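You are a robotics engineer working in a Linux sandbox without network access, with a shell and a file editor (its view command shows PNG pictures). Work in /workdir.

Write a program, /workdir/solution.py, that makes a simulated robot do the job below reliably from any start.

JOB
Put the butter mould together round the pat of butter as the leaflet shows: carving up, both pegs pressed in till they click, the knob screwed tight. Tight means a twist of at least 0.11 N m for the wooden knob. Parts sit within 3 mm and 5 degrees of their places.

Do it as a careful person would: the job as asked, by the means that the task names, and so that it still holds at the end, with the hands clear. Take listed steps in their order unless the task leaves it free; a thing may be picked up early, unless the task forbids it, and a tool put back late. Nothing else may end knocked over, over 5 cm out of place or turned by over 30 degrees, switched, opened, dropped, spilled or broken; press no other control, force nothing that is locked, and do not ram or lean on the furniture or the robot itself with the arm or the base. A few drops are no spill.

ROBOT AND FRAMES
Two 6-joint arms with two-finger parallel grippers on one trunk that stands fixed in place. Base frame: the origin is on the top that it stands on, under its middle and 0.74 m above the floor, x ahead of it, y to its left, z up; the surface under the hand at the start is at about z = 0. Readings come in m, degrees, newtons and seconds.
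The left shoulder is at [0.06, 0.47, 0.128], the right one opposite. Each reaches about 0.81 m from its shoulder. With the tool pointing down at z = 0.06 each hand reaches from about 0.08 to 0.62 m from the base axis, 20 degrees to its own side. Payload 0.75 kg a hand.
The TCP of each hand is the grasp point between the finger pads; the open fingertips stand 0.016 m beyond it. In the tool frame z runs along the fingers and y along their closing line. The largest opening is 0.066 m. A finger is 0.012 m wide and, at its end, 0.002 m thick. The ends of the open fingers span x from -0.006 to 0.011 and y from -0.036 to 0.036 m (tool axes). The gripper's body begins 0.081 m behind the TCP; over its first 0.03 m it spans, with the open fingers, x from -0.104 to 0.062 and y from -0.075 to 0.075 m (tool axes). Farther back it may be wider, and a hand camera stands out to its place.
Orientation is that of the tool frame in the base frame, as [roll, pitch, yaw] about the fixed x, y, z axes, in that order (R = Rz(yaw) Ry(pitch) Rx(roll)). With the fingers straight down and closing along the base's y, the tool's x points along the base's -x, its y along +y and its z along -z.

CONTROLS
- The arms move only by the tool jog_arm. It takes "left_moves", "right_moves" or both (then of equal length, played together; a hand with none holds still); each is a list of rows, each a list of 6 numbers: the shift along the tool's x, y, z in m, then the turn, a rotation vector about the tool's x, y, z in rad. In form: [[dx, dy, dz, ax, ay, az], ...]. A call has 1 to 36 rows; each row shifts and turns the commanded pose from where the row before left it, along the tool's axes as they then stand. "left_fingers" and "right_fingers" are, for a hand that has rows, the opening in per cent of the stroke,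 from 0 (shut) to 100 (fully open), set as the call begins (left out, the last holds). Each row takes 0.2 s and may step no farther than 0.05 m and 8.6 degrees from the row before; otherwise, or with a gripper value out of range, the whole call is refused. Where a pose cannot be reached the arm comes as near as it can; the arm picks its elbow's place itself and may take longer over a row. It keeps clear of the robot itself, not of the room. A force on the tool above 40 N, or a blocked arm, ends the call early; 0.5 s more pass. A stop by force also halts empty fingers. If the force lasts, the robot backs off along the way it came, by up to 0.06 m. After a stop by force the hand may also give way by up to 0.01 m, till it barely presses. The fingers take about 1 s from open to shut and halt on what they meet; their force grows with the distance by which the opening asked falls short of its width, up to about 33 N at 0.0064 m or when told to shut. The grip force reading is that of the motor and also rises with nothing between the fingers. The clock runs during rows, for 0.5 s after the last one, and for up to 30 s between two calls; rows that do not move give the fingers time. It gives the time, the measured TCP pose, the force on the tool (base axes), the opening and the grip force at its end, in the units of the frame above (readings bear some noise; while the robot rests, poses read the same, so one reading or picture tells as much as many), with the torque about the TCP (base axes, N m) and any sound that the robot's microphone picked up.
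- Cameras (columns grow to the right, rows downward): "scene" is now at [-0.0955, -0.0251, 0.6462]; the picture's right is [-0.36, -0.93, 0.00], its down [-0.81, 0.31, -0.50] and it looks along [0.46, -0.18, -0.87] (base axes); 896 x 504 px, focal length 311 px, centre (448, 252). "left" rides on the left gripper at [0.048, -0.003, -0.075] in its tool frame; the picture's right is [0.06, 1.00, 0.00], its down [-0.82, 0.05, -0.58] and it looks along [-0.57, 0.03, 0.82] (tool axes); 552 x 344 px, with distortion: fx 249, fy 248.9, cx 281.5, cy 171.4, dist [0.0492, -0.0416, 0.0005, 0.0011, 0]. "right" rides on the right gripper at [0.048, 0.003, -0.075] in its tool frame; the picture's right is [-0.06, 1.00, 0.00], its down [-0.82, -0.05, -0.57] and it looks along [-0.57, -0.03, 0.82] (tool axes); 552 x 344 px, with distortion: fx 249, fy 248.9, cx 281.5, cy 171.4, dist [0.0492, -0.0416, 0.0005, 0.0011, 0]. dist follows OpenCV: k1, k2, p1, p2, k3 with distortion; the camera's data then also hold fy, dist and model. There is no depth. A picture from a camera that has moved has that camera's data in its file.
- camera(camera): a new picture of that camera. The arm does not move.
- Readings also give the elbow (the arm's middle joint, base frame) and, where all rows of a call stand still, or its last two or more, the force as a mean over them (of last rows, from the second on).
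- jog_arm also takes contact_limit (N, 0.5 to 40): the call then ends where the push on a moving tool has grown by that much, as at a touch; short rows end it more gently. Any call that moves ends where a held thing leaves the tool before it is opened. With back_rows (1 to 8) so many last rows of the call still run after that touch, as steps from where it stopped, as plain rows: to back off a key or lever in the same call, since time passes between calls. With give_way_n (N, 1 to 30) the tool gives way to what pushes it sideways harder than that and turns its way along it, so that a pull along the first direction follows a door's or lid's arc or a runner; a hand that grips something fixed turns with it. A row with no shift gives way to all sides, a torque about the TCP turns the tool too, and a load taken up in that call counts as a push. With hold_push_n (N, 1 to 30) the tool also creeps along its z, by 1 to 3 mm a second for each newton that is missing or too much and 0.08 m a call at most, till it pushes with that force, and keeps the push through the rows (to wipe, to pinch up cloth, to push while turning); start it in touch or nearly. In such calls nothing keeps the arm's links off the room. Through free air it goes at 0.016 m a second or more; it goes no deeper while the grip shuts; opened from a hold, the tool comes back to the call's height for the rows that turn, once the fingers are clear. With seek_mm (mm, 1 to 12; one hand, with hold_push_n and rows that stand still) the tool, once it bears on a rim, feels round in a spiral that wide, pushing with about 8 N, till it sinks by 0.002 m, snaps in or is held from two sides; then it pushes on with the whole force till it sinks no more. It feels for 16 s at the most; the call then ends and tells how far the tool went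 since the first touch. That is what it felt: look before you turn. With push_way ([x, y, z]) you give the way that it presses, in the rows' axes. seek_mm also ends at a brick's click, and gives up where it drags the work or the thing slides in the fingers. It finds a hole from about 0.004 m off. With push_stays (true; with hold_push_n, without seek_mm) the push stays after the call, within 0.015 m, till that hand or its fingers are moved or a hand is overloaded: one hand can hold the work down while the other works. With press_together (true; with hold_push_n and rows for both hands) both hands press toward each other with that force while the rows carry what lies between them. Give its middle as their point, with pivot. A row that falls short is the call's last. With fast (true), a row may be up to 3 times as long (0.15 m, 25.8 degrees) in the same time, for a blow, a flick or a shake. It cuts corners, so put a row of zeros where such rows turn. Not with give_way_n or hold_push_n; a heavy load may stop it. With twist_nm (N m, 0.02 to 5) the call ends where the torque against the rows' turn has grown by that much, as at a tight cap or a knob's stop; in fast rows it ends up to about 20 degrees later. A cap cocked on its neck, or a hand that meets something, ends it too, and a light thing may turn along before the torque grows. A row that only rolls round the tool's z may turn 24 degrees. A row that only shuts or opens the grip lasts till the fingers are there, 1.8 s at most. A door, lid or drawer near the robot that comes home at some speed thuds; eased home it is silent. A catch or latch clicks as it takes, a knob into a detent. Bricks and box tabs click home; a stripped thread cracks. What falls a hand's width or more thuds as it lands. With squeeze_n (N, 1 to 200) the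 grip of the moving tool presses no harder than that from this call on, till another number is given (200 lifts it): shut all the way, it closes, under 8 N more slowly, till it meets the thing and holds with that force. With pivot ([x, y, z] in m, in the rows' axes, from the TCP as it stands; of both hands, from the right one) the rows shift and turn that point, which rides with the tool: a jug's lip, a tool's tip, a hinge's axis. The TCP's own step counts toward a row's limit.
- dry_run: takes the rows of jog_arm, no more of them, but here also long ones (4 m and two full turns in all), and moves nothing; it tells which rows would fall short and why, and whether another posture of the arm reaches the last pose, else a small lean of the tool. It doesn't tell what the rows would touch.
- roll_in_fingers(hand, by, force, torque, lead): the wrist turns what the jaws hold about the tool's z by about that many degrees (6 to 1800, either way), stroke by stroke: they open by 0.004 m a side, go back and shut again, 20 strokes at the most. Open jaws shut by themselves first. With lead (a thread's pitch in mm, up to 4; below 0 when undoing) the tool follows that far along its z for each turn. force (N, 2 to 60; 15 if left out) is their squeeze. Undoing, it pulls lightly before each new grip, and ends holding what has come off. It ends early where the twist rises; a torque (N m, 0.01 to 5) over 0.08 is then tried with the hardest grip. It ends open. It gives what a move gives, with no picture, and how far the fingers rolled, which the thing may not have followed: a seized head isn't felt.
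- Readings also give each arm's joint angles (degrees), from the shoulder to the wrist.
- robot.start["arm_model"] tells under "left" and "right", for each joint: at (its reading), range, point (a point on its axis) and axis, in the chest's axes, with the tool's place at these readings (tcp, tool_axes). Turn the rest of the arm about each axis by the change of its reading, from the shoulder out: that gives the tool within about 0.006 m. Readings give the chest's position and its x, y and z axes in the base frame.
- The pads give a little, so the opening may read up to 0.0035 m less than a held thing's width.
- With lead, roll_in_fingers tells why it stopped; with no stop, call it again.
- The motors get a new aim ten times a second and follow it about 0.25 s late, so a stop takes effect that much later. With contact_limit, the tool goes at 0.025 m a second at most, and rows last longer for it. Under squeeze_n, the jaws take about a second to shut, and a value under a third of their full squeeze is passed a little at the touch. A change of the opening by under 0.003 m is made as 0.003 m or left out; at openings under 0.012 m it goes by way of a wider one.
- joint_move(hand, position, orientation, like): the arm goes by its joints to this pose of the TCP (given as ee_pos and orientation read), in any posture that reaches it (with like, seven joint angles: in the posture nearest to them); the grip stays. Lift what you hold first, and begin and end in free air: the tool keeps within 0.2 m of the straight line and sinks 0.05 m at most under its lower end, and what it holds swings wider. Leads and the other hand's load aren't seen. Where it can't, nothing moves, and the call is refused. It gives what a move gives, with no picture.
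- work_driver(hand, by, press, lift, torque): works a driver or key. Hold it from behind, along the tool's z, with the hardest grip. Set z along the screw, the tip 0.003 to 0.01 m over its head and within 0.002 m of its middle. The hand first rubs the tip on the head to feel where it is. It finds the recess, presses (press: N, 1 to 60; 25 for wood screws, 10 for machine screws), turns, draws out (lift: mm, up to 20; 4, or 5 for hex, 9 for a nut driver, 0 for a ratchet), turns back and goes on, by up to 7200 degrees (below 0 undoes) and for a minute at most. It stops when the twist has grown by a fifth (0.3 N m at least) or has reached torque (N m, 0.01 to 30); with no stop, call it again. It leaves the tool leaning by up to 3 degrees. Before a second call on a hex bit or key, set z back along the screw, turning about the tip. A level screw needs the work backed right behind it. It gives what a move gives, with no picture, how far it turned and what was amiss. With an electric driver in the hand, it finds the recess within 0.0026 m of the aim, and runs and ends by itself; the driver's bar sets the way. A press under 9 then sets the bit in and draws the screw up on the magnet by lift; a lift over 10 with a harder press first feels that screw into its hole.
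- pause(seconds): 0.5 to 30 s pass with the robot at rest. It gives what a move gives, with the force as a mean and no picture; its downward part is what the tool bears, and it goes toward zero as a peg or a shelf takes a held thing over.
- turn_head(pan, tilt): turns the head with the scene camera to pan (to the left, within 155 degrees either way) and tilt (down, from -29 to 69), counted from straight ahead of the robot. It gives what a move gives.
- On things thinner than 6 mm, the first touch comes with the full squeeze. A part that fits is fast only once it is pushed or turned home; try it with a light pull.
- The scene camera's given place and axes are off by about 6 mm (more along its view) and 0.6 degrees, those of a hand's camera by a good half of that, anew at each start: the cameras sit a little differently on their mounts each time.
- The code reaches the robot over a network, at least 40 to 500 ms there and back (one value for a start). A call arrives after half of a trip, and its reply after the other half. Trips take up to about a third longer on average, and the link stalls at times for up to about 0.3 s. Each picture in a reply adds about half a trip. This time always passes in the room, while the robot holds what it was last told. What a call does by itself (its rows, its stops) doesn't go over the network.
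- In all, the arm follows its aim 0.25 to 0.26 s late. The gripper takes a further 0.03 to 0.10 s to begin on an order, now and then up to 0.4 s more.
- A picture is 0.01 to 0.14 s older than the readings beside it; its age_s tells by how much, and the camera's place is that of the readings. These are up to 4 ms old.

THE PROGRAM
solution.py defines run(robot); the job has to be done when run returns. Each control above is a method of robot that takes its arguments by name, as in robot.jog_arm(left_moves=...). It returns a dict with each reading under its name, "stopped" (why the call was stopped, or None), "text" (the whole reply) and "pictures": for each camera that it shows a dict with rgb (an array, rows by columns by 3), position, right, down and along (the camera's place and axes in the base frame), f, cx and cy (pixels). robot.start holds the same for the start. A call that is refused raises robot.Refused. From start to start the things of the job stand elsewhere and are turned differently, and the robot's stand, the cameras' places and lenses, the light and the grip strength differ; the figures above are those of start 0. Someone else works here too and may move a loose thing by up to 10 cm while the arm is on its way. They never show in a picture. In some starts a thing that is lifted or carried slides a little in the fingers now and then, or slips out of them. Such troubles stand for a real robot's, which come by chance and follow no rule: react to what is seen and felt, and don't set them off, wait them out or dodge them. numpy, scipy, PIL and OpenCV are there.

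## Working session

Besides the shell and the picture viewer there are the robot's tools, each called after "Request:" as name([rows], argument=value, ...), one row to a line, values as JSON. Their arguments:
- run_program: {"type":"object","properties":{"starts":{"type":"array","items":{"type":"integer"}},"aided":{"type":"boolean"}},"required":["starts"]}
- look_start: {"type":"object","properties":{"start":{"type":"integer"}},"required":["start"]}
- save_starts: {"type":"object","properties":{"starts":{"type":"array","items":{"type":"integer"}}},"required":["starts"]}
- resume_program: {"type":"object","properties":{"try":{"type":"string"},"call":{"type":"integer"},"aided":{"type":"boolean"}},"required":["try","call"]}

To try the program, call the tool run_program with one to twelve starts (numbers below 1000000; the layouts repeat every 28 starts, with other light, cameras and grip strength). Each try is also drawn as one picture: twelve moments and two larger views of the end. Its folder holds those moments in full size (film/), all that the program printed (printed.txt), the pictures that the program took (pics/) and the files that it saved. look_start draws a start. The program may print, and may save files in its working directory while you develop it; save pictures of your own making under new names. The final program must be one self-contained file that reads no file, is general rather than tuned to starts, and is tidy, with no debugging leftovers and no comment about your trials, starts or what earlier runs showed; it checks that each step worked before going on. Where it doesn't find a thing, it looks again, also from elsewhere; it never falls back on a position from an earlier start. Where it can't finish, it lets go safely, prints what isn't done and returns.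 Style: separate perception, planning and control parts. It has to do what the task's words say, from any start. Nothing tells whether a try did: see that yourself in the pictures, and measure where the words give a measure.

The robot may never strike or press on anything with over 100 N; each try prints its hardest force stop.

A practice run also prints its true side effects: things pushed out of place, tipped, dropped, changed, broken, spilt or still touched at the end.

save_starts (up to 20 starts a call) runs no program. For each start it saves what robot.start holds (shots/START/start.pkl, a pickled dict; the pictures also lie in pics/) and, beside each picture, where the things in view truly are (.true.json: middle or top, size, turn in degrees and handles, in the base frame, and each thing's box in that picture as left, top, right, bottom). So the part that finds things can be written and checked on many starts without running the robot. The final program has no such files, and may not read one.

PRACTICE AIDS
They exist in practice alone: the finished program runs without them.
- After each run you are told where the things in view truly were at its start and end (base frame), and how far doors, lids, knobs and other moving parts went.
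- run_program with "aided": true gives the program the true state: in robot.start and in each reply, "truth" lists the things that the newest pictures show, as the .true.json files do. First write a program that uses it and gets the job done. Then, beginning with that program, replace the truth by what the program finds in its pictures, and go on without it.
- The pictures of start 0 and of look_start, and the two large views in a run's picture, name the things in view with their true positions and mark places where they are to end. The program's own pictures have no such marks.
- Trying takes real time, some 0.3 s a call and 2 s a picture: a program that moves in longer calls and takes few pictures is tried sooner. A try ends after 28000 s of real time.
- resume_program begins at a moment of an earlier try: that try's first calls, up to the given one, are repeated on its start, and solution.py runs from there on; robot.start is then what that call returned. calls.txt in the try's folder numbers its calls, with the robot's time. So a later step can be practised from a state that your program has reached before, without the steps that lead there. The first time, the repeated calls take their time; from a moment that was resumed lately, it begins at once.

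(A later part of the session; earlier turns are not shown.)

```bash
cd /workdir; cat src/c_*.py
```

```text
# ======================================================================
# Perception
# ======================================================================

# How many pixels a whole edge may be seen off its true place.
EDGE_BIAS = 0.35


class Picture:
    """A camera's picture together with the camera's pose."""

    def __init__(self, data):
        self.rgb = np.asarray(data["rgb"])
        self.focal = np.array([data["f"], data.get("fy") or data["f"]])
        self.centre = np.array([data["cx"], data["cy"]])
        self.distortion = np.zeros(5) if data.get("dist") is None else np.array(data["dist"], float)
        left, _, right = np.linalg.svd(np.array([data["right"], data["down"], data["along"]]).T)
        self.pose = frame(left @ right, data["position"])
        self.light = cv2.GaussianBlur((self.rgb.astype(np.float32) / 255) ** 2.2, (0, 0), 0.6)
        self.clear = np.zeros(self.rgb.shape[:2], np.uint8)
        self.clear[3:-3, 3:-3] = 1
        self.fields = {}
        self.redness = np.log((self.light[..., 0] + 0.002) / (self.light[..., 2] + 0.002))
        self.warm = None

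    def pixels(self, points):
        local = (points - self.pose[:3, 3]) @ self.pose[:3, :3]
        depth = np.maximum(local[..., 2], MM)
        x, y = local[..., 0] / depth, local[..., 1] / depth
        r2 = np.minimum(x * x + y * y, 2.2)
        k1, k2, p1, p2, k3 = self.distortion
        gain = 1 + r2 * (k1 + r2 * (k2 + r2 * k3))
        return np.stack([x * gain + 2 * p1 * x * y + p2 * (r2 + 2 * x * x),
                         y * gain + p1 * (r2 + 2 * y * y) + 2 * p2 * x * y], -1) * self.focal + self.centre

    @staticmethod
    def sample(image, pixels, how=cv2.INTER_LINEAR):
        flat = np.clip(pixels, -9, 9999).reshape(-1, 1, 2).astype(np.float32)
        rows = [cv2.remap(image, flat[k:k + 32000], None, how) for k in range(0, len(flat), 32000)]
        values = np.concatenate(rows) if rows else np.zeros((0,) + image.shape[2:])
        return values.reshape(pixels.shape[:-1] + image.shape[2:])

    def shows(self, pixels):
        return self.sample(self.clear, pixels, cv2.INTER_NEAREST) > 0

    def in_sight(self, points, others):
        """Which of the points are in the picture, with none of the other things before them."""
        keep = self.shows(self.pixels(points))
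        for other, pose in others:
            back = inverse(pose)
            keep[keep] = ~behind(carry(back, points[keep]), carry(back, self.pose[None, :3, 3])[0], other.boxes)
        return keep

    def board_redness(self, board, others):
        points = carry(board, np.array(list(itertools.product(span(0.14, 0.01), span(0.4, 0.01), [MM]))))
        return np.percentile(self.sample(self.redness, self.pixels(points[self.in_sight(points, others)])), 35)

    def mark_warm(self, board_redness):
        """Marks what has the colour of wood or butter, unlike the racks, the work board and the arms."""
        self.warm = np.clip((self.redness - board_redness - 0.6) / 0.3, 0, 1).astype(np.float32)

    def warmth(self, shape, poses, others):
        """For each pose, the share of the shape's face that has a part's colour."""
        core = thinned([shape.core], 60)[0]
        core = core[self.in_sight(carry(poses[len(poses) // 2], core), others)]
        if self.warm is None or len(core) < 6:
            return np.ones(len(poses))
        pixels = self.pixels(carry(poses, core))
        shown = self.shows(pixels)
        return (self.sample(self.warm, pixels) * shown).sum(1) / np.maximum(shown.sum(1), 1)

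    def mask_fingers(self, tool, opening):
        share = np.linspace(0, 1, 8)[:, None]
        outer = FINGER_TIP + (FINGER_OUTER - FINGER_TIP) * share
        inner = FINGER_HEEL + (FINGER_INNER - FINGER_HEEL) * 1.15 * share
        rim = np.r_[inner[::-1], outer, FINGER_OUTER + Y * 0.07 * share]
        hidden = np.zeros_like(self.clear)
        for side in (1, -1):
            polygon = self.pixels(carry(tool, on_finger(rim, side, opening)))
            polygon = np.r_[polygon, [[polygon[-1, 0], 2 * len(hidden)]]]
            cv2.fillPoly(hidden, [polygon.round().astype(np.int32)], 1)
        self.clear &= 1 - cv2.dilate(hidden, np.ones((7, 7), np.uint8))

    def edge_field(self, blur):
        """Each pixel's edge direction as a doubled angle, shorter where the edge is faint."""
        if blur not in self.fields:
            smooth = cv2.GaussianBlur(self.rgb.astype(np.float32), (0, 0), blur)
            gx, gy = cv2.Sobel(smooth, cv2.CV_32F, 1, 0) / 8, cv2.Sobel(smooth, cv2.CV_32F, 0, 1) / 8
            xx, xy, yy = (gx * gx).sum(2), (gx * gy).sum(2), (gy * gy).sum(2)
            field = np.dstack([xx - yy, 2 * xy]) / (xx + yy + 30 / blur ** 2)[..., None]
            self.fields[blur] = cv2.GaussianBlur(field * self.clear[..., None], (0, 0), 0.6 * blur)
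        return self.fields[blur]

    def find_edges(self, pixels, normals, reach):
        """How far along its normal each pixel's edge lies, and how sure that is (0 to 1)."""
        offsets = span(reach + 1, 0.5)
        along = normals[:, None, None, ::-1] * [-1, 1] * np.array([-1.2, 0, 1.2])[:, None]
        line = pixels[:, None] + offsets[:, None] * normals[:, None]
        light = np.maximum(self.sample(self.light, line[:, :, None] + along, cv2.INTER_CUBIC).mean(2), 0)
        slope = np.linalg.norm(light[:, 2:] - light[:, :-2], axis=2)
        shade = 255 * light ** (1 / 2.2)
        contrast = np.linalg.norm(shade[:, 3:-1] - shade[:, 1:-3], axis=2)
        before, middle, after = slope[:, :-2], slope[:, 1:-1], slope[:, 2:]
        contrast *= (middle >= before) & (middle > after) & self.shows(line[:, 2:-2])
        offsets = offsets[2:-2]
        best = np.arange(len(pixels)), np.argmax(np.sqrt(contrast) * np.exp(-(offsets / reach) ** 2), 1)
        curve = np.minimum(before[best] - 2 * middle[best] + after[best], -1e-9)
        fine = 0.5 * np.clip(0.5 * (before[best] - after[best]) / curve, -1, 1)
        return offsets[best[1]] + fine, np.clip((contrast[best] - 3) / 8, 0, 1)

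    def silhouette(self, shape, pose):
        covered = np.zeros_like(self.clear)
        for bounds in shape.boxes:
            corners = self.pixels(carry(pose, box_points(bounds, 1))).clip(-2000, 3000)
            cv2.fillConvexPoly(covered, cv2.convexHull(corners.round().astype(np.int32)), 1)
        return covered

    def projected_edges(self, pose, points, tangents):
        """Pixels and unit normals of edge points; poses may come in a stack."""
        pixels = self.pixels(carry(pose, points))
        along = unit(self.pixels(carry(pose, points + 0.1 * MM * tangents)) - pixels)
        return pixels, along[..., ::-1] * [-1, 1]


def edges_in_sight(picture, shape, pose, others=(), gap=0.0):
    """The shape's edge points, tangents and edge numbers that the picture should show.

    With `gap`, marks and edges that run closer to each other than so many pixels are left out.
    """
    eye = picture.pose[:3, 3]
    points, tangents, edge = shape.outline(carry(inverse(pose), eye[None])[0])
    placed = carry(pose, points)
    pixels, normals = picture.projected_edges(pose, points, tangents)
    keep = picture.in_sight(placed, others) & (np.abs((unit(placed - eye) * (tangents @ pose[:3, :3].T)).sum(1)) < 0.97)
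    points, tangents, edge, pixels, normals = (a[keep] for a in (points, tangents, edge, pixels, normals))
    keep = (edge >= 0) | (gap == 0)
    if gap and len(points):
        a, b = cKDTree(pixels).query_pairs(gap + 3, output_type="ndarray").T
        across = np.abs(((pixels[a] - pixels[b]) * normals[a]).sum(1))
        close = (edge[a] != edge[b]) & (np.abs((normals[a] * normals[b]).sum(1)) > 0.9)
        close &= (across < gap) & (across > 0.3)
        keep[a[close]] = keep[b[close]] = False
    return points[keep], tangents[keep], edge[keep]


def thinned(arrays, most):
    pick = np.linspace(0, len(arrays[0]) - 1, min(most, len(arrays[0]))).astype(int)
    return [array[pick] for array in arrays]


def edge_agreement(picture, edges, poses, blur):
    """For each pose, how well the picture's edges run along the given ones (-1 to 1)."""
    scores = []
    for first in range(0, len(poses), 1000):
        pixels, normals = picture.projected_edges(poses[first:first + 1000], *edges[:2])
        field = picture.sample(picture.edge_field(blur), pixels)
        nx, ny = normals[..., 0], normals[..., 1]
        scores.append((field[..., 0] * (nx * nx - ny * ny) + 2 * field[..., 1] * nx * ny).mean(1))
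    return np.concatenate(scores)


def pose_grid(pose, shifts, turns=((0, 0, 0),)):
    """The pose under every combination of the shifts (three lists) and the turns."""
    shifts = np.array(list(itertools.product(*shifts)))
    poses = np.tile(pose, (len(turns), len(shifts), 1, 1))
    poses[..., :3, :3] = (turn(np.array(turns, float)) @ pose[:3, :3])[:, None]
    poses[..., :3, 3] += shifts
    return poses.reshape(-1, 4, 4)


class Fit:
    """A pose that fits a picture, the share of its edges found there, and what they tell of the pose."""

    def __init__(self, pose, quality=0.0, count=0, information=np.zeros((6, 6))):
        self.pose, self.quality, self.count, self.information = pose, quality, count, information


def edge_slopes(picture, pose, points, normals):
    """The pixels of edge points, and how they move along their normals as the pose is nudged."""
    trials = np.array([pose] + [nudged(pose, 1e-6 * step) for step in np.eye(6)])
    pixels = picture.pixels(carry(trials, points))
    return pixels[0], ((pixels[1:] - pixels[0]) * normals).sum(-1).T / 1e-6


def weighed(slope, weight, edge):
    """The slopes times their weights, given that each edge as a whole may be seen a little off its place."""
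    members = (edge == np.unique(edge)[:, None]) * weight
    shared = members @ slope / (members.sum(1) + EDGE_BIAS ** -2)[:, None]
    return slope * weight[:, None] - members.T @ shared


def telling(picture, shape, pose, others):
    """The information that a fit to this view would give."""
    points, tangents, edge = edges_in_sight(picture, shape, pose, others, gap=3)
    if len(points) < 12:
        return np.zeros((6, 6))
    slope = edge_slopes(picture, pose, points, picture.projected_edges(pose, points, tangents)[1])[1]
    return slope.T @ weighed(slope, np.ones(len(edge)), edge)


def weights(sigma, axes=EYE):
    """The information in standard deviations along and about the given axes."""
    whiten = np.kron(np.eye(2), axes.T) / sigma[:, None]
    return whiten.T @ whiten


def fit_edges(picture, shape, pose, prior, others=(), reaches=(5, 3, 2, 1.5)):
    """Moves the pose till the shape's edges lie on the picture's; `prior` is the information that holds it back."""
    expected = pose
    for reach in reaches:
        points, tangents, edge = edges_in_sight(picture, shape, pose, others, gap=2.2 if reach <= 3 else 0)
        if len(points) < 12:
            return Fit(pose)
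        pixels, normals = picture.projected_edges(pose, points, tangents)
        offset, sure = picture.find_edges(pixels, normals, reach)
        targets = pixels + normals * offset[:, None]
        for _ in range(4):
            pixels, slope = edge_slopes(picture, pose, points, normals)
            miss = ((pixels - targets) * normals).sum(1)
            pull = weighed(slope, sure / (1 + (miss / (0.2 * reach)) ** 2) / (0.4 * reach) ** 2, edge).T
            change = np.linalg.solve(pull @ slope + prior, pull @ miss + prior @ difference(pose, expected))
            pose = nudged(pose, -change)
    say = np.sqrt((slope * np.linalg.solve(slope.T @ slope + prior, slope.T).T).sum(1))
    quality = np.average(sure * np.exp(-0.5 * (miss / 0.6) ** 2), weights=say)
    return Fit(pose, quality * min(1, 0.3 + picture.warmth(shape, pose[None], others)[0]), len(points), pull @ slope)


def best_fit(picture, shape, poses, prior, others=(), blur=1.5, tries=3):
    """Fits the shape, beginning from the most promising of the poses."""
    edges = thinned(edges_in_sight(picture, shape, poses[len(poses) // 2], others), 160)
    best = Fit(poses[len(poses) // 2])
    if len(edges[0]) < 12:
        return best
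    scores = edge_agreement(picture, edges, poses, blur) + 0.5 * picture.warmth(shape, poses, others)
    probes = picture.pixels(carry(poses, thinned(edges, 5)[0]))
    for _ in range(tries):
        top = np.argmax(scores)
        fit = fit_edges(picture, shape, poses[top], prior, others)
        best = max(best, fit, key=lambda f: f.quality * min(1, 1.3 * f.count / len(edges[0])))
        scores[np.linalg.norm(probes - probes[top], axis=-1).mean(1) < 3 * blur] = -1
        if best.quality > 0.92 or scores.max() < 0:
            break
    return best


def grip_prior(tool, pose, sigma):
    """The information on a held part's pose, from standard deviations at the pads and along the tool's axes."""
    at_pads = lever(carry(tool, PADS[None])[0] - pose[:3, 3])
    return at_pads.T @ weights(sigma, tool[:3, :3]) @ at_pads


def fit_held(picture, shape, tool, grip, slack, others):
    """Fits a part that may have slid by `slack` between the fingers, and swung about their closing line."""
    step = max(slack / 6, MM)
    shifts = pose_grid(np.eye(4), [span(slack, step), span(2 * MM, 2 * MM), span(slack, step)],
                       np.outer(span(slack / MM * 1.5 * DEG, step / MM * DEG), Y))
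    pads = frame(position=PADS)
    return best_fit(picture, shape, tool @ pads @ shifts @ inverse(pads) @ grip,
                    grip_prior(tool, tool @ grip, spread([4, 2, 4], [1, 5, 1])), others, max(1.2, step / MM), 4)


def fuse(poses, priors, views):
    """The poses of some things that best suit their priors and their fits in the pictures of several cameras.

    A view holds a fit for each thing, and how far its camera's pose may be off, as seen at the first thing.
    """
    blocks = np.eye(6 * (len(poses) + len(views))).reshape(-1, 6, 6 * (len(poses) + len(views)))
    rows = [(block, np.zeros(6), prior) for block, prior in zip(blocks, priors + [weights(s) for _, s in views])]
    steady = len(rows)
    for (fits, _), camera in zip(views, blocks[len(poses):]):
        for fit, pose, block in zip(fits, poses, blocks):
            if fit.quality > 0.5:
                rows.append((block + lever(pose[:3, 3] - poses[0][:3, 3]) @ camera, difference(fit.pose, pose),
                             fit.information))
    trust = np.ones(len(rows))
    for _ in range(8):
        change = np.linalg.solve(sum(t * a.T @ w @ a for t, (a, _, w) in zip(trust, rows)),
                                 sum(t * a.T @ w @ b for t, (a, b, w) in zip(trust, rows)))
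        trust[steady:] = [1 / (1 + (a @ change - b) @ w @ (a @ change - b) / 30) for a, b, w in rows[steady:]]
    print("    fuse", trust[steady:], blocks[-1] @ change / spread(1, 1))
    return [nudged(pose, block @ change) for pose, block in zip(poses, blocks)]


def ground_height(points, board):
    local = carry(inverse(board), points)
    return BOARD_TOP * np.all(np.abs(local[..., :2]) < SHAPES["board"].bounds[1, :2], -1)


def laid(shape, lying, yaw, spot):
    """The level pose of a shape that lies in a given way with its middle over a spot."""
    corners = shape.bounds @ lying.T
    return frame(turn(Z * yaw), spot) @ frame(lying, -np.r_[corners.mean(0)[:2], corners[:, 2].min()])


def resting(shape, pose, board):
    """The pose in which the shape comes to rest there: flat, or leaning on the board's edge."""
    middle = carry(pose, shape.bounds.mean(0)[None])[0]
    points = carry(pose, shape.skin)
    points = points[points[:, 2] < middle[2]]
    arm = points - middle
    lift, roll, pitch = linprog([1, 0, 0], -np.c_[np.ones(len(arm)), arm[:, 1], -arm[:, 0]],
                                points[:, 2] - ground_height(points, board),
                                bounds=[(None, None), (-0.3, 0.3), (-0.3, 0.3)]).x
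    tilt = turn([roll, pitch, 0])
    return frame(tilt @ pose[:3, :3], middle + Z * lift + tilt @ (pose[:3, 3] - middle))


def rests_near(shape, pose, board):
    """The resting poses that a slightly wrong idea of the board's edge leaves open."""
    found = []
    for shift in [(0, 0, 0), *itertools.product((0.012, -0.012), (0.012, -0.012), [0])]:
        rest = resting(shape, pose, shifted(board, shift))
        new = all(apart(rest, other)[0] > 4 * MM or apart(rest, other)[1] > 4 * DEG for other in found)
        if new and apart(rest, pose)[1] < 0.29:
            found.append(rest)
    return found or [pose]


class Survey:
    """Finds the work board and the loose parts in a picture of the scene camera."""

    def __init__(self, picture):
        self.picture = picture
        logs = np.log(picture.light + 0.002)
        patch = np.array(list(itertools.product(span(0.1, 0.005) + 0.35, span(0.3, 0.005), [BOARD_TOP])))
        seen = picture.sample(logs, picture.pixels(patch))
        blue = seen[:, 2] - seen[:, 0]
        logs -= np.median(seen[blue >= np.percentile(blue, 70)], 0)
        self.tones = np.dstack([logs[..., 0] - logs[..., 1], logs[..., 2] - logs[..., 1], logs[..., 1]])

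    def likeness(self, kind, others):
        """How much each pixel that shows none of the other things has the colour of this kind of part."""
        likeness = np.exp(-0.5 * (((self.tones - COLOURS[kind]) / [0.2, 0.22, 0.8]) ** 2).sum(2))
        for shape, pose in others:
            if shape is not SHAPES["board"]:
                likeness *= 1 - self.picture.silhouette(shape, pose)
        return likeness.astype(np.float32)

    def board(self):
        poses = pose_grid(at(350, 0, 12), (span(0.1, 0.005), span(0.2, 0.005), [0]),
                          Z * span(6 * DEG, 1 * DEG)[:, None])
        return best_fit(self.picture, SHAPES["board"], poses, weights(spread([20, 20, 10], [1, 1, 5])))

    def merit(self, shape, pose, likeness, others):
        """Rewards edges and colour where the pose has them, and punishes the colour round about."""
        edges = edges_in_sight(self.picture, shape, pose, others)
        if len(edges[0]) < 12:
            return 0
        inside = self.picture.silhouette(shape, pose)
        around = cv2.dilate(inside, np.ones((15, 15))) - cv2.dilate(inside, np.ones((3, 3)))
        colour = ((likeness * inside).sum() - (likeness ** 2 * around).sum()) / inside.sum()
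        return edge_agreement(self.picture, edges, pose[None], 0.8)[0] + colour

    def candidates(self, shape, lying, board, likeness):
        """The likeliest level poses of a part that lies in a given way, by colour and edges."""
        picture, found = self.picture, []
        places = np.array(list(itertools.product(span(0.3, 0.005) + 0.35, span(0.6, 0.005), [0])))
        places[:, 2] = ground_height(places, board)
        density = picture.sample(cv2.GaussianBlur(likeness, (0, 0), 5),
                                 picture.pixels(places + 0.7 * Z * np.ptp((shape.bounds @ lying.T)[:, 2])))
        spots = places[density > 0.3 * density.max()]
        tiles = np.unique(np.floor(spots[:, :2] / 0.12), axis=0, return_inverse=True)[1].ravel()
        round_part = shape.profile is not None and lying is EYE
        yaws = [0] if round_part else np.arange(0, 180 if lying is EYE else 360, 6)
        for tile, yaw in itertools.product(np.unique(tiles), yaws):
            poses = np.tile(laid(shape, lying, yaw * DEG, np.zeros(3)), (np.sum(tiles == tile), 1, 1))
            poses[:, :3, 3] += spots[tiles == tile]
            edges = thinned(edges_in_sight(picture, shape, poses[len(poses) // 2]), 70)
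            if len(edges[0]) > 12:
                inside = picture.pixels(carry(poses, thinned([shape.core], 30)[0]))
                scores = edge_agreement(picture, edges, poses, 1.2) + 0.7 * picture.sample(likeness, inside).mean(1)
                found += [(scores[k], poses[k]) for k in np.argsort(-scores)[:2]]
        chosen = []
        for _, pose in sorted(found, key=lambda item: -item[0])[:100]:
            if all(apart(pose, other)[0] > 0.008 or apart(pose, other)[1] > 10 * DEG for other in chosen):
                chosen.append(pose)
        return chosen[:6]

    def find(self, kind, board, others):
        """The best fit of a kind of part anywhere but in the places of the other things."""
        shape, best = SHAPES[kind], Fit(None)
        likeness = self.likeness(kind, others)
        for lying in LYING.get(kind, [EYE]):
            for pose in self.candidates(shape, lying, board, likeness):
                for rest in rests_near(shape, pose, board):
                    fitted = fit_edges(self.picture, shape, rest, weights(spread([10, 10, 1], [1, 1, 8])), others,
                                       reaches=(4, 3, 2, 1.5)).pose
                    fit = Fit(fitted, self.merit(shape, fitted, likeness, others))
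                    best = max(best, fit, key=lambda f: f.quality)
        return best
```

```bash
cd /workdir; cat src/d_*.py src/f_*.py
```

```text
class Part:
    """What is known of a part: where it is, and whether it is in a rack, in a hand or in its seat."""

    def __init__(self, kind, pose=None, racked=False):
        self.kind, self.shape, self.pose, self.racked = kind, SHAPES[kind], pose, racked
        self.seat = None
        self.holder = None


class World:
    """The things on the table as last seen."""

    LOOSE = ("base", "butter", "plate", "block", "yoke", "yoke", "knob")

    def __init__(self):
        self.board = None
        self.parts = [Part(kind) for kind in self.LOOSE]
        self.parts += [Part(kind, racked=True) for kind in RACKED for _ in RACKED[kind]]
        self.base = self.parts[0]

    def of_kind(self, kind):
        return [part for part in self.parts if part.kind == kind]

    def set_board(self, pose):
        self.board = levelled(pose, BOARD_TOP)
        for kind in RACKED:
            for part, place in zip(self.of_kind(kind), RACKED[kind]):
                if part.racked:
                    part.pose = self.board @ place

    def move_base(self, pose):
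        """Takes the seated parts along."""
        motion = pose @ inverse(self.base.pose)
        for part in self.parts:
            if part is self.base or part.seat is not None:
                part.pose = motion @ part.pose

    def move_all(self, motion):
        """Moves all but the base."""
        self.board = motion @ self.board
        for part in self.parts[1:]:
            part.pose = motion @ part.pose

    def mould(self):
        """The base with the boards that are seated in it as one shape, and the parts that make it up."""
        parts = [part for part in self.parts if part.seat is not None and part.kind in ("block", "side", "end")]
        return Group([(self.base.shape, np.eye(4))] + [(part.shape, part.seat) for part in parts]), [self.base] + parts

    def open_seats(self, kind):
        return [seat for seat in SEATS[kind] if all(apart(part.seat, seat)[0] > MM for part in self.of_kind(kind)
                                                    if part.seat is not None)]

    def things(self, *but):
        """Shapes and poses of all that stands on the table."""
        return ([(SHAPES["board"], self.board), (LEAFLET[0], self.board @ LEAFLET[1])]
                + [(part.shape, part.pose) for part in self.parts
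                   if part.pose is not None and part.holder is None and part not in but])


def levelled(pose, height):
    return frame(turn(Z * np.arctan2(pose[1, 0], pose[0, 0])), [pose[0, 3], pose[1, 3], height])


class Calibration:
    """How an arm's true joint angles and its camera's true mount differ from the readings."""

    MOUNTS = {"left": frame(turn([-0.4901, -0.4604, 1.4583]), [0.0478, -0.0028, -0.0743]),
              "right": frame(turn([-0.4695, -0.4968, 1.5731]), [0.048, 0.0031, -0.0744])}
    PRIOR = np.array([2.5] * 6 + [0.7] * 3) * DEG

    def __init__(self, name, kinematics):
        self.kinematics = kinematics
        self.read_mount = self.mount = self.MOUNTS[name]
        self.terms = np.zeros(9)
        self.views = []
        self.board_redness = None

    def error(self, q, terms=None):
        """True less read angles: an offset for each joint, and a sag for the three that carry weight."""
        terms = self.terms if terms is None else terms
        upper, fore, hand = np.sin(np.cumsum([q[1] + Kinematics.BEND, q[2] - Kinematics.BEND, q[4]]))
        sag = terms[6:] * [upper + 0.6 * fore + 0.2 * hand - 1, fore + 0.4 * hand - 1, hand]
        return terms[:6] + [0, sag[0], sag[1], 0, sag[2], 0]

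    def true_angles(self, read_pose, terms=None):
        q = self.kinematics.solve(read_pose)
        return q + self.error(q, terms)

    def read_angles(self, q):
        return q - self.error(q - self.error(q))

    def fit_mount(self, shots):
        """Finds the camera's place on the hand from pictures of the fingers at given openings."""
        prior, poses = weights(spread(3, 0.25)), []
        for data, opening in shots:
            picture = Picture(data)
            picture.pose = self.read_mount
            grid = pose_grid(np.eye(4), [span(9 * MM, MM)] * 3)
            fit = best_fit(picture, finger_shape(opening), grid, prior)
            if fit.quality > 0.5:
                poses.append((fit.information + prior, difference(fit.pose, np.eye(4))))
        if not poses:
            return False
        change = np.linalg.solve(sum(w for w, _ in poses), sum(w @ x for w, x in poses))
        self.mount = inverse(nudged(np.eye(4), change)) @ self.read_mount
        return True


def fit_joints(calibrations, base):
    """Fits the arms' joint errors and the base's pose to all views of the base; returns that pose."""
    def base_pose(x):
        return nudged(base, np.r_[x[-3:-1], 0, 0, 0, x[-1]])

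    def misses(x):
        out = [x[-3:] / [0.01, 0.01, 2 * DEG]]
        for calibration, terms in zip(calibrations, x[:-3].reshape(-1, 9)):
            out.append(terms / calibration.PRIOR)
            for read_pose, seen in calibration.views:
                tool = calibration.kinematics.forward(calibration.true_angles(read_pose, terms))
                out.append(difference(tool @ calibration.mount @ seen, base_pose(x)) / spread(0.7, 0.15))
        return np.concatenate(out)

    guess = np.r_[np.concatenate([c.terms for c in calibrations]), np.zeros(3)]
    x = least_squares(misses, guess, x_scale=0.01).x
    x = least_squares(misses, x, x_scale=0.01, loss="cauchy", f_scale=3).x
    for calibration, terms in zip(calibrations, x[:-3].reshape(-1, 9)):
        calibration.terms = terms
    return base_pose(x)

# ======================================================================
# Control
# ======================================================================

STILL = [0.0] * 6


class Arm:
    """Moves one arm. Poses given to it are true ones; `read` and `command` are as the motors count."""

    # How far each joint sags and how far its friction holds it back: by itself, and for a metre of lever.
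    SAG = np.array([[0, -0.33, 0.55, 0, -0.1, 0], [0, 2.67, 0, 2.5, 2, 0]]) * DEG
    DRAG = np.array([[0.18, 0, 0.35, 0.17, 0.18, 0.17], [0, 1.6, 0, 0, 0, 0]]) * DEG

    def __init__(self, robot, name):
        self.robot, self.name = robot, name
        self.kinematics = Kinematics([0.06, 0.47 if name == "left" else -0.47, 0.128])
        self.calibration = Calibration(name, self.kinematics)
        self.part = self.grip = self.taken = self.picture = None
        self.trim = np.zeros(6)
        self.note(robot.start)
        self.command = self.read

    def note(self, reply):
        rotation = Rotation.from_euler("xyz", reply[self.name + "_orientation"], degrees=True).as_matrix()
        self.read = frame(rotation, reply[self.name + "_ee_pos"])
        self.opening = reply[self.name + "_opening"]
        self.force = np.array(reply[self.name + "_wrist_force"])
        return reply

    @property
    def tool(self):
        return self.kinematics.forward(self.calibration.true_angles(self.read))

    def as_read(self, tool):
        return self.kinematics.forward(self.calibration.read_angles(self.kinematics.solve(tool)))

    def grasp(self):
        return Grasp(inverse(self.grip), self.taken.width)

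    def centred_grip(self):
        """The grip as the pads allow it: the part may have slid along them and swung about their closing line."""
        motion = self.grip @ self.taken.tool
        swing = turn(Y * (turn_vector(motion[:3, :3]) @ Y))
        return frame(swing, (carry(motion, PADS[None])[0]) * [1, 0, 1] - swing @ PADS) @ inverse(self.taken.tool)

    def look(self):
        picture = Picture(self.robot.camera(camera=self.name)["pictures"][self.name])
        self.read = picture.pose @ inverse(self.calibration.read_mount)
        picture.pose = self.tool @ self.calibration.mount
        picture.mask_fingers(self.tool, self.opening)
        if self.calibration.board_redness is not None:
            picture.mark_warm(self.calibration.board_redness)
        self.picture = picture if self.opening > FULL_OPENING - 2 * MM else self.picture
        return picture

    def jog(self, poses, opening=None, **options):
        """Commands the poses, one for each row."""
        if opening is not None:
            options[self.name + "_fingers"] = float(np.clip(100 * opening / FULL_OPENING, 0, 100))
        poses = [pose for a, b in zip([self.command] + poses, poses) for pose in line(a, b, 0.048, 8.4 * DEG)]
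        for first in range(0, len(poses), 36):
            chain = [self.command] + poses[first:first + 36]
            steps = [inverse(a) @ b for a, b in zip(chain, chain[1:])]
            options[self.name + "_moves"] = [np.r_[s[:3, 3], turn_vector(s[:3, :3])].tolist() for s in steps]
            reply = self.note(self.robot.jog_arm(**options))
            self.command = chain[-1]
            if reply["stopped"]:
                self.command = self.read
                break
        return reply

    def wait(self, seconds):
        return self.note(self.robot.pause(seconds=seconds))

    def anchor(self):
        """Commands the present pose outright, so that the command is known again."""
        self.command = self.led(self.kinematics.solve(self.read), 0)
        orientation = Rotation.from_matrix(self.command[:3, :3]).as_euler("xyz", degrees=True)
        return self.note(self.robot.joint_move(hand=self.name, position=self.command[:3, 3].tolist(),
                                               orientation=orientation.tolist()))

    def led(self, q, way):
        """The command that brings the joints to q against their weight and friction, as they turn this way."""
        levers = self.kinematics.levers(q)
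        lead = way * (self.DRAG[0] + self.DRAG[1] * np.abs(levers)) - self.SAG[0] - self.SAG[1] * levers
        return self.kinematics.forward(q + lead + self.trim)

    def run(self, postures, **options):
        """Goes through the postures, given as the motors count them, one for each row."""
        postures = np.array([self.kinematics.solve(self.read), *postures])
        ways = np.tanh(np.diff(postures, axis=0) / (0.04 * DEG))
        poses = [self.led(q, way) for q, way in zip(postures[1:], ways)]
        reply = self.jog(poses + [poses[-1], self.led(postures[-1], 0)], **options)
        if reply["stopped"]:
            self.anchor()
            raise Trouble(f"the {self.name} arm was stopped: {reply['stopped']}")
        return reply

    def follow(self, postures, speed=1.0, **options):
        """Goes through the true postures, gently at both ends."""
        postures = np.array([self.calibration.read_angles(q) for q in postures])
        poses = [self.kinematics.forward(q) for q in postures]
        efforts = [max(np.divide(apart(a, b), [0.035, 6.5 * DEG])) + 1e-6 for a, b in zip(poses, poses[1:])]
        along = np.cumsum([0] + efforts) / speed
        marks = [0]
        while marks[-1] < along[-1]:
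            marks.append(marks[-1] + min(1, 0.2 + 0.7 * marks[-1], 0.15 + 0.45 * (along[-1] - marks[-1])))
        marks = np.array(marks[1:]) * along[-1] / marks[-1]
        return self.run(np.array([np.interp(marks, along, angles) for angles in postures.T]).T, **options)

    def trace(self, tools, **options):
        """Takes the tool through the true poses, one for each row."""
        return self.run([self.calibration.read_angles(self.kinematics.solve(tool)) for tool in tools], **options)

    def reach(self, goal, step=5 * MM, **options):
        """Goes straight to a goal close by."""
        return self.trace(line(self.tool, goal, step), **options)

    def settle(self, goal, within=spread([0.8, 0.8, 1.2], 0.3), tries=4):
        """Goes to the goal, and again till the tool rests there."""
        for _ in range(tries):
            self.reach(goal)
            miss = difference(goal, self.tool)
            print("   settle", miss / spread(1, 1))
            if np.all(np.abs(miss) < within):
                return True
            if np.linalg.norm(miss[:3]) > 7 * MM:
                raise Trouble(f"something is in the way of the {self.name} arm")
            self.trim += 0.4 * (self.kinematics.solve(goal) - self.kinematics.solve(self.tool))
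        return False

    def fingers(self, opening, **options):
        return self.jog([self.command], opening, **options)
```

```bash
cd /workdir; cat src/e_*.py
```

```text
# ======================================================================
# Planning
# ======================================================================

FULL_OPENING = 0.066

# Ways to grip: a point on the surface, the way in, the closing line, the width, how deep the
# fingertips go, the shifts along the edge that may be tried, and the largest lean.
GRIPS = {
    "block": [((0, 0, 0), -Z, Y, 59, 7.5, (0, 12, -12), 50)],
    "butter": [((0, 0, 0), -Z, Y, 54, 21, (0, 8, -8), 60)],
    "side": [((0, 0, 0), -Z, Y, 12, 11, (0, 15, -15, 35, -35), 60)],
    "end": [((0, 0, 0), -Z, X, 8, 12, (0, 10, -10, 22, -22), 60)],
    "yoke": [((0, 0, 0), -Z, X, 16, 11, (0, 14, -14, 30, -30), 60),
             ((8, 0, -7), -X, Z, 14, 12, (0, 14, -14, 28, -28), 40),
             ((-8, 0, -7), X, Z, 14, 12, (0, 14, -14, 28, -28), 40)],
    "peg": [((0, 0, 0), -Z, Y, 18, 15, (0,), 50)],
    "plate": [((0, 0, 0), -Z, Y, 58, 6.5, (0, 12, -12), 50)],
    "knob": [((0, 0, 0), -Z, Y, 32, 15, (0,), 0)],
}


class Mouth:
    """An opening without a lead-in, which a part enters corner first.

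    The part comes leaning, so that one corner is lowest. That corner dips into the opening well inside
    its rim, slides against the walls and stays there while the part sinks and comes upright.
    """

    def __init__(self, height, depth, corner, lean, inset, beyond, sides=(1, -1)):
        self.height, self.depth, self.corner = height * MM, depth * MM, np.array(corner) * MM
        self.lean, self.inset, self.beyond = np.array(lean) * DEG, np.array(inset) * MM, np.array(beyond) * MM
        self.choices = list(itertools.product((1, -1) if lean[1] else [1], sides if lean[0] else [1]))

    def pose(self, signs, depth, lean=1, pressed=None):
        """The part's pose in its seat's frame, with the chosen corner so far below the rim."""
        corner = self.corner * [*signs, 1]
        rotation = turn(self.lean * [-signs[1], signs[0], signs[0] * signs[1]] * lean)
        aside = -self.inset if pressed is None else pressed * self.beyond
        return frame(rotation, corner + np.r_[aside * signs, self.height - depth] - rotation @ corner)

    def way_in(self, signs, dip):
        """The poses that catch the corner in the opening, and those that then take the part down."""
        caught = min(dip + 3 * MM, 0.7 * self.depth)
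        return ([self.pose(signs, dip), self.pose(signs, dip, 1, 1), self.pose(signs, caught, 0.8, 0.85)],
                [self.pose(signs, (caught + self.depth) / 2, 0.3, 0.5), self.pose(signs, self.depth, 0, 0)])

    def sunk(self, signs, pose):
        """How far below the rim the corner is, with the part at this pose in its seat's frame."""
        return self.height + self.corner[2] - carry(pose, self.corner[None] * [*signs, 1])[0, 2]


# The openings on each part's way into its seat: the height over the seat at which the part meets the rim, how
# deep it then goes, its corner, its lean, the corner's inset from the walls and how far beyond them it is aimed.
MOUTHS = {
    "block": [Mouth(4, 5.5, (49.5, 29.5, -12), (4, 2.5, 0), (3, 3), (2.5, 2.5))],
    "butter": [],
    "side": [Mouth(10, 11, (30, 4, -72), (18, 3, 1), (3, 3), (3, 3), sides=[-1])],
    "end": [Mouth(62, 14, (4, 34.5, -62), (4, 18, -1.3), (2.5, 2.2), (2.5, 1.5))],
    "yoke": [Mouth(28, 12, (0, 43, -34), (3, 0, 0), (0, -2.5), (0, -2)),
             Mouth(8, 9.5, (8, 0, -14), (0, 10, 0), (2.5, 0), (2.5, 0))],
    "peg": [Mouth(77, 13, (4, 0, -96.5), (0, 20, 0), (2, 0), (2, 0))],
    "plate": [Mouth(14, 5, (49, 29, -12), (4, 2.5, 0), (2.5, 2.5), (1.5, 1.5))],
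    "knob": [],
}

# How far above its seat a part is clear of the mould, and how far it must rise to leave its rack.
ENTRY = {kind: mouths[0].height if mouths else 0.008 * (kind == "knob") for kind, mouths in MOUTHS.items()}
RACK_DEPTH = {"side": 11, "end": 16, "peg": 35}
HOVER = 14 * MM

# How far a hand's camera looks aside from the fingers' line to see just past their tips.
SIGHT = 21 * DEG


class Grasp:
    """The tool's pose in a part's frame, and the part's width between the fingers."""

    def __init__(self, tool, width, cost=0.0):
        self.tool, self.width, self.cost = tool, width, cost
        self.opening = min(FULL_OPENING, width + 14 * MM)
        self.release = min(FULL_OPENING, width + 5 * MM)


@functools.lru_cache(None)
def grasps_of(kind):
    found = []
    for point, way, closing, width, depth, shifts, most in GRIPS[kind]:
        for shift, lean, side in itertools.product(shifts, span(most, 10) * DEG, (1, -1)):
            z = turn(closing * lean) @ way
            rotation = np.array([np.cross(side * closing, z), side * closing, z]).T
            deep = depth - 3 * abs(np.sin(lean))
            tip = point + np.cross(closing, way) * shift + way * deep + (z - way * np.cos(lean)) * min(5, deep / 2)
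            middle = X * FINGER_END[0] if kind == "knob" else 0
            tool = frame(rotation, tip * MM - rotation @ (FINGER_END - middle))
            found.append(Grasp(tool, width * MM, (lean / (35 * DEG)) ** 2 + (shift / 14) ** 2))
    return sorted(found, key=lambda grasp: grasp.cost)


def clearance(points, room, things, far=0.03):
    """The least room that the points have to spare, from the table and from the things."""
    least = min(far, (points[:, 2] - room).min())
    for shape, pose in things:
        local = (points - pose[:3, 3]) @ pose[:3, :3]
        near = ((local > shape.bounds[0] - far) & (local < shape.bounds[1] + far)).all(1)
        if near.any():
            least = min(least, (box_distance(local[near], shape.boxes) - room[near]).min())
    return least


def hand_clearance(tool, opening, things):
    _, points, room = hand_model(round(opening, 3))
    return clearance(carry(tool, points), room, things)


def hand_at(tool, opening):
    return hand_model(round(opening, 3))[0], tool


def arm_at(arm, tool, opening):
    """The hand and the forearm as things that are in the way."""
    elbow, wrist, _ = arm.kinematics.chain(arm.kinematics.solve(tool))
    along = unit(elbow - wrist)
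    across = unit(np.cross(along, Z))
    return [hand_at(tool, opening), (FOREARM, frame(np.array([along, across, np.cross(along, across)]).T, wrist))]


def strain(arm, tool):
    """A cost for the arm's posture at this pose: high when stretched or twisted, infinite out of reach."""
    q = arm.calibration.read_angles(arm.kinematics.solve(tool))
    if not (arm.kinematics.within_limits(q) and arm.kinematics.solve(tool)[2] > Kinematics.LOW[2]):
        return np.inf
    elbow, forearm, wrist, roll = q[2:] / DEG
    return (max(0, 60 - elbow) / 25) ** 2 + (forearm / 70) ** 2 + (max(0, 35 - wrist) / 15) ** 2 + (roll / 200) ** 2


def crowding(room):
    return np.inf if room < 0.5 * MM else (2 * MM / room) ** 1.5


def aimed(arm, target, tilt, lean, spin, distance):
    """A tool pose whose camera looks at the target past the fingertips; angles from the arm's own line."""
    toward = target - arm.kinematics.shoulder
    rotation = (turn(Z * np.arctan2(toward[1], toward[0])) @ turn(-Y * tilt * DEG) @ turn(X * lean * DEG)
                @ np.diag([-1.0, 1, -1]) @ turn(Z * spin * DEG))
    return looking(arm, rotation, target, distance)


def looking(arm, rotation, target, distance):
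    sight = arm.calibration.mount[:3, 3] + distance * turn(-Y * SIGHT) @ Z
    return frame(rotation, target - rotation @ sight)


def doubt(information, arms):
    """How unsure a fit with this information leaves the points at the ends of the arms, above all in height."""
    covariance = np.linalg.inv(information + weights(spread([2, 2, 4], 2)))
    return np.sqrt(np.mean([np.diag(lever(arm) @ covariance @ lever(arm).T)[:3] @ [1, 1, 3] for arm in arms]))


class Planner:
    """Chooses arms, grasps and paths."""

    def __init__(self, world, arms):
        self.world, self.arms = world, arms

    def other(self, arm):
        return self.arms[arm is self.arms[0]]

    def obstacles(self, *but):
        return self.world.things(*but) + [STANDS]

    # ---- paths

    def load(self, arm, opening=None):
        """Points of the hand and of what it holds, in the tool's frame, with the room they need."""
        _, points, room = hand_model(round(arm.opening if opening is None else opening, 3))
        if arm.part is None:
            return points, room
        held = carry(arm.grip, arm.part.shape.skin)
        return np.r_[points, held], np.r_[room, np.zeros(len(held))]

    def raised(self, arm, q, height, points):
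        """Postures from q upward till all the points are above the height."""
        path = [q]
        while len(path) < 30:
            tool = arm.kinematics.forward(path[-1])
            if carry(tool, points)[:, 2].min() >= height:
                break
            step = arm.kinematics.solve(shifted(tool, Z * 0.015))
            if step[2] < min(path[-1][2], 45 * DEG) or step[4] > 115 * DEG:
                step = path[-1] - np.eye(6)[1] * 0.015 / np.linalg.norm(tool[:3, 3] - arm.kinematics.shoulder)
            path.append(step)
        return path

    def path(self, arm, goal):
        """Postures that take the arm and what it holds through free air to the goal."""
        points, room = self.load(arm)
        other = self.other(arm)
        things = self.obstacles() + arm_at(other, other.tool, other.opening)
        start, end = arm.kinematics.solve(arm.tool), arm.kinematics.solve(goal)

        def spare(q):
            return clearance(carry(arm.kinematics.forward(q), points), room, things)

        ends = [(arm.kinematics.forward(q), spare(q)) for q in (start, end)]
        best = (-np.inf, None)
        for height in (0, 0.09, 0.12, 0.15, 0.19, 0.24, 0.3):
            up, down = self.raised(arm, start, height, points), self.raised(arm, end, height, points)
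            count = int(np.abs(down[-1] - up[-1]) @ [0.6, 0.6, 0.5, 0.25, 0.25, 0.12] / 0.015) + 1
            path = up + list(np.linspace(up[-1], down[-1], count + 1)[1:-1]) + down[::-1]
            worst = np.inf
            for q in path:
                tool = arm.kinematics.forward(q)
                needed = min([0.02] + [room_there - MM + 0.25 * apart(tool, pose)[0] for pose, room_there in ends])
                worst = min(worst, spare(q) - needed)
                if worst < max(best[0], -0.012):
                    break
            else:
                best = (worst, path)
                if worst >= 0:
                    break
        if best[1] is None:
            raise Trouble(f"the {arm.name} arm has no free path")
        return best[1]

    def view(self, arm, target, like=None, distance=0.2):
        """A pose from which the arm's camera sees the target, turned as `like` if that can be."""
        poses = [aimed(arm, target, tilt, 0, spin, distance) for tilt in (0, 15, 30, 45)
                 for spin in range(-150, 151, 50)]
        if like is not None:
            poses.append(looking(arm, like[:3, :3], target, distance))
        things = self.obstacles()
        costs = [0.3 * strain(arm, pose) + (0 if like is None else 2 * apart(pose, like)[1]) for pose in poses]
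        for k in np.argsort(costs):
            if np.isfinite(costs[k]) and hand_clearance(poses[k], FULL_OPENING, things) > 0.015:
                return poses[k]
        if distance > 0.3:
            raise Trouble(f"the {arm.name} arm cannot look there")
        return self.view(arm, target, like, distance + 0.04)

    def watch(self, holder, tools):
        """A pose from which the free arm's camera best measures the held part on the mould, at the first tool pose."""
        arm, base, shape = self.other(holder), self.world.base, holder.part.shape
        pose, (mould, members) = tools[0] @ holder.grip, self.world.mould()
        feet = carry(pose, box_points(shape.bounds, 1)[::2])
        target = 0.3 * carry(pose, shape.bounds.mean(0)[None])[0] + 0.4 * feet.mean(0) + 0.3 * base.pose[:3, 3]
        holding = [thing for tool in tools + [shifted(tools[0], Z * 0.03)]
                   for thing in arm_at(holder, tool, holder.opening)] + [(shape, pose)]
        obstacles, camera, options = self.obstacles(), copy.copy(arm.picture), []
        toward = target - arm.kinematics.shoulder
        for swing, slant, spin in itertools.product(span(60, 30), (35, 50, 65), span(180, 60)[1:]):
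            rotation = (turn(Z * (np.arctan2(toward[1], toward[0]) + swing * DEG)) @ turn(-Y * slant * DEG)
                        @ np.diag([-1.0, 1, -1]) @ turn(Z * spin * DEG) @ turn(Y * SIGHT))
            for distance in (0.2, 0.24, 0.29):
                view = looking(arm, rotation, target, distance)
                cost = strain(arm, view)
                if (cost < 6 and hand_clearance(view, FULL_OPENING, holding) > 0.025
                        and hand_clearance(view, FULL_OPENING, obstacles) > 0.015):
                    options.append((cost, view))
                    break
        best, hidden = (np.inf, None), self.world.things(*members) + [hand_at(tools[0], holder.opening)]
        for cost, view in sorted(options, key=lambda option: option[0])[:40]:
            camera.pose = view @ arm.calibration.mount
            unsure = np.hypot(doubt(telling(camera, shape, pose, hidden + [(mould, base.pose)]), feet - pose[:3, 3]),
                              doubt(telling(camera, mould, base.pose, hidden + [(shape, pose)]), feet - base.pose[:3, 3]))
            best = min(best, (unsure * (1 + cost / 20), view), key=lambda option: option[0])
        print("  watch", len(options), best[0] / MM)
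        if best[1] is None:
            raise Trouble(f"the {arm.name} arm cannot watch")
        return best[1]

    # ---- grasps

    @staticmethod
    def lift_of(part):
        return RACK_DEPTH[part.kind] * MM + 0.008 if part.racked else 0.012

    def pick(self, arm, part, grasp):
        """The cost of taking the part so, and the tool's pose for it."""
        things, options = self.obstacles(), []
        for alike in ALIKE[part.kind] if part.shape.profile is not None else ROUND[:1]:
            tool = part.pose @ alike @ grasp.tool
            cost = strain(arm, tool) + 0.3 * strain(arm, shifted(tool, Z * self.lift_of(part)))
            if tool[2, 2] < -0.4 and np.isfinite(cost):
                options.append((cost, tool))
        best = (np.inf, None)
        for cost, tool in sorted(options, key=lambda option: option[0]):
            if cost < best[0]:
                poses = [shifted(tool, -tool[:3, 2] * back) for back in (0, 0.015, 0.035)]
                cost += crowding(min(hand_clearance(pose, grasp.opening, things) for pose in poses))
                best = min(best, (cost, tool), key=lambda option: option[0])
        return best

    def corners(self, arm, tool, place, mouth):
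        """The corners with which a part, held with the tool so, can enter the mouth, with their costs; best first."""
        seat, options = self.world.base.pose @ place, []
        for signs in mouth.choices:
            pose = seat @ mouth.pose(signs, 0) @ tool
            cost = strain(arm, pose) + 0.5 * strain(arm, shifted(pose, Z * HOVER)) + 3 * (1 + pose[2, 2])
            options.append((cost, signs))
        return sorted(options)

    def put(self, arm, part, grasp, seat):
        """The cost of seating the part with this grasp, and the part's pose in the base's frame then."""
        options = []
        for alike in ALIKE[part.kind]:
            tool = self.world.base.pose @ seat @ alike @ grasp.tool
            cost = strain(arm, tool)
            if tool[2, 2] < -0.55 and np.isfinite(cost):
                entries = [self.corners(arm, grasp.tool, seat @ alike, mouth)[0][0] for mouth in MOUTHS[part.kind]]
                options.append((cost + 0.5 * max(entries or [strain(arm, shifted(tool, Z * 0.03))]), tool, seat @ alike))
        best, things = (np.inf, None), self.obstacles(part)
        for cost, tool, place in sorted(options, key=lambda option: option[0]):
            if cost < best[0]:
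                tool = shifted(tool, Z * 0.01 * (part.kind == "plate"))
                cost += min(crowding(hand_clearance(tool, grasp.release, things) + MM), 100)
                best = min(best, (cost, place), key=lambda option: option[0])
        return best

    def meeting(self, giver, given, taker, taken):
        """Where a part can pass from one grasp to the other: its cost and the part's pose, or None."""
        way_a, way_b = given.tool[:3, 2], taken.tool[:3, 2]
        if not -0.45 < way_a @ way_b < 0.6:
            return None
        holding = [hand_at(given.tool, given.opening)]
        _, points, room = hand_model(round(taken.opening, 3))
        if clearance(carry(taken.tool, points), room, holding) < 0.009:
            return None
        across, down = unit(way_b - way_a), unit(way_a + way_b)
        local = np.array([np.cross(across, -down), across, -down]).T
        facing = turn(Z * np.pi * (taker.name == "left"))
        middle = (given.tool[:3, 3] + taken.tool[:3, 3]) / 2
        best = (np.inf, None)
        for x, tip, swing in itertools.product((0.2, 0.28), (0, 20, -20), (0, 20)):
            rotation = turn(-Y * swing * DEG) @ turn(X * tip * DEG) @ facing @ local.T
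            pose = frame(rotation, np.array([x, 0, 0.24]) - rotation @ middle)
            cost = strain(giver, pose @ given.tool) + strain(taker, pose @ taken.tool)
            best = min(best, (cost, pose), key=lambda option: option[0])
        return best if best[0] < 8 else None

    def route(self, part, seat):
        """The cheapest way of the part into the seat: its cost and the (arm, grasp) pairs that hold it in turn."""
        grasps = grasps_of(part.kind)
        if part.holder is None:
            starts = [(self.pick(arm, part, g)[0] + 0.3 * g.cost, arm, g) for arm in self.arms for g in grasps]
        else:
            starts = [(0, part.holder, part.holder.grasp())]
        starts = sorted([s for s in starts if np.isfinite(s[0])], key=lambda s: s[0])
        best = min([(cost + g.cost + self.put(arm, part, g, seat)[0], [(arm, g)]) for cost, arm, g in starts]
                   + [(np.inf, None)], key=lambda option: option[0])
        if best[0] < 14 or part.kind not in ("side", "end", "yoke"):
            return best
        ends = [(self.put(arm, part, g, seat)[0] + g.cost, arm, g) for arm in self.arms for g in grasps]
        ends = sorted([e for e in ends if np.isfinite(e[0])], key=lambda e: e[0])
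        pairs = sorted(itertools.product(starts, ends[:40]), key=lambda pair: pair[0][0] + pair[1][0])
        for (cost_a, giver, given), (cost_b, taker, taken) in pairs:
            if cost_a + cost_b + 10 > best[0]:
                break
            if giver is not taker and self.meeting(giver, given, taker, taken):
                return cost_a + cost_b + 10, [(giver, given), (taker, taken)]
        for (cost_a, arm, first), (cost_b, same, last) in pairs[:60]:
            helper = self.other(arm)
            for middle in grasps if arm is same and cost_a + cost_b + 20 < best[0] else ():
                if self.meeting(arm, first, helper, middle) and self.meeting(helper, middle, arm, last):
                    return cost_a + cost_b + 20, [(arm, first), (helper, middle), (arm, last)]
        return best
```

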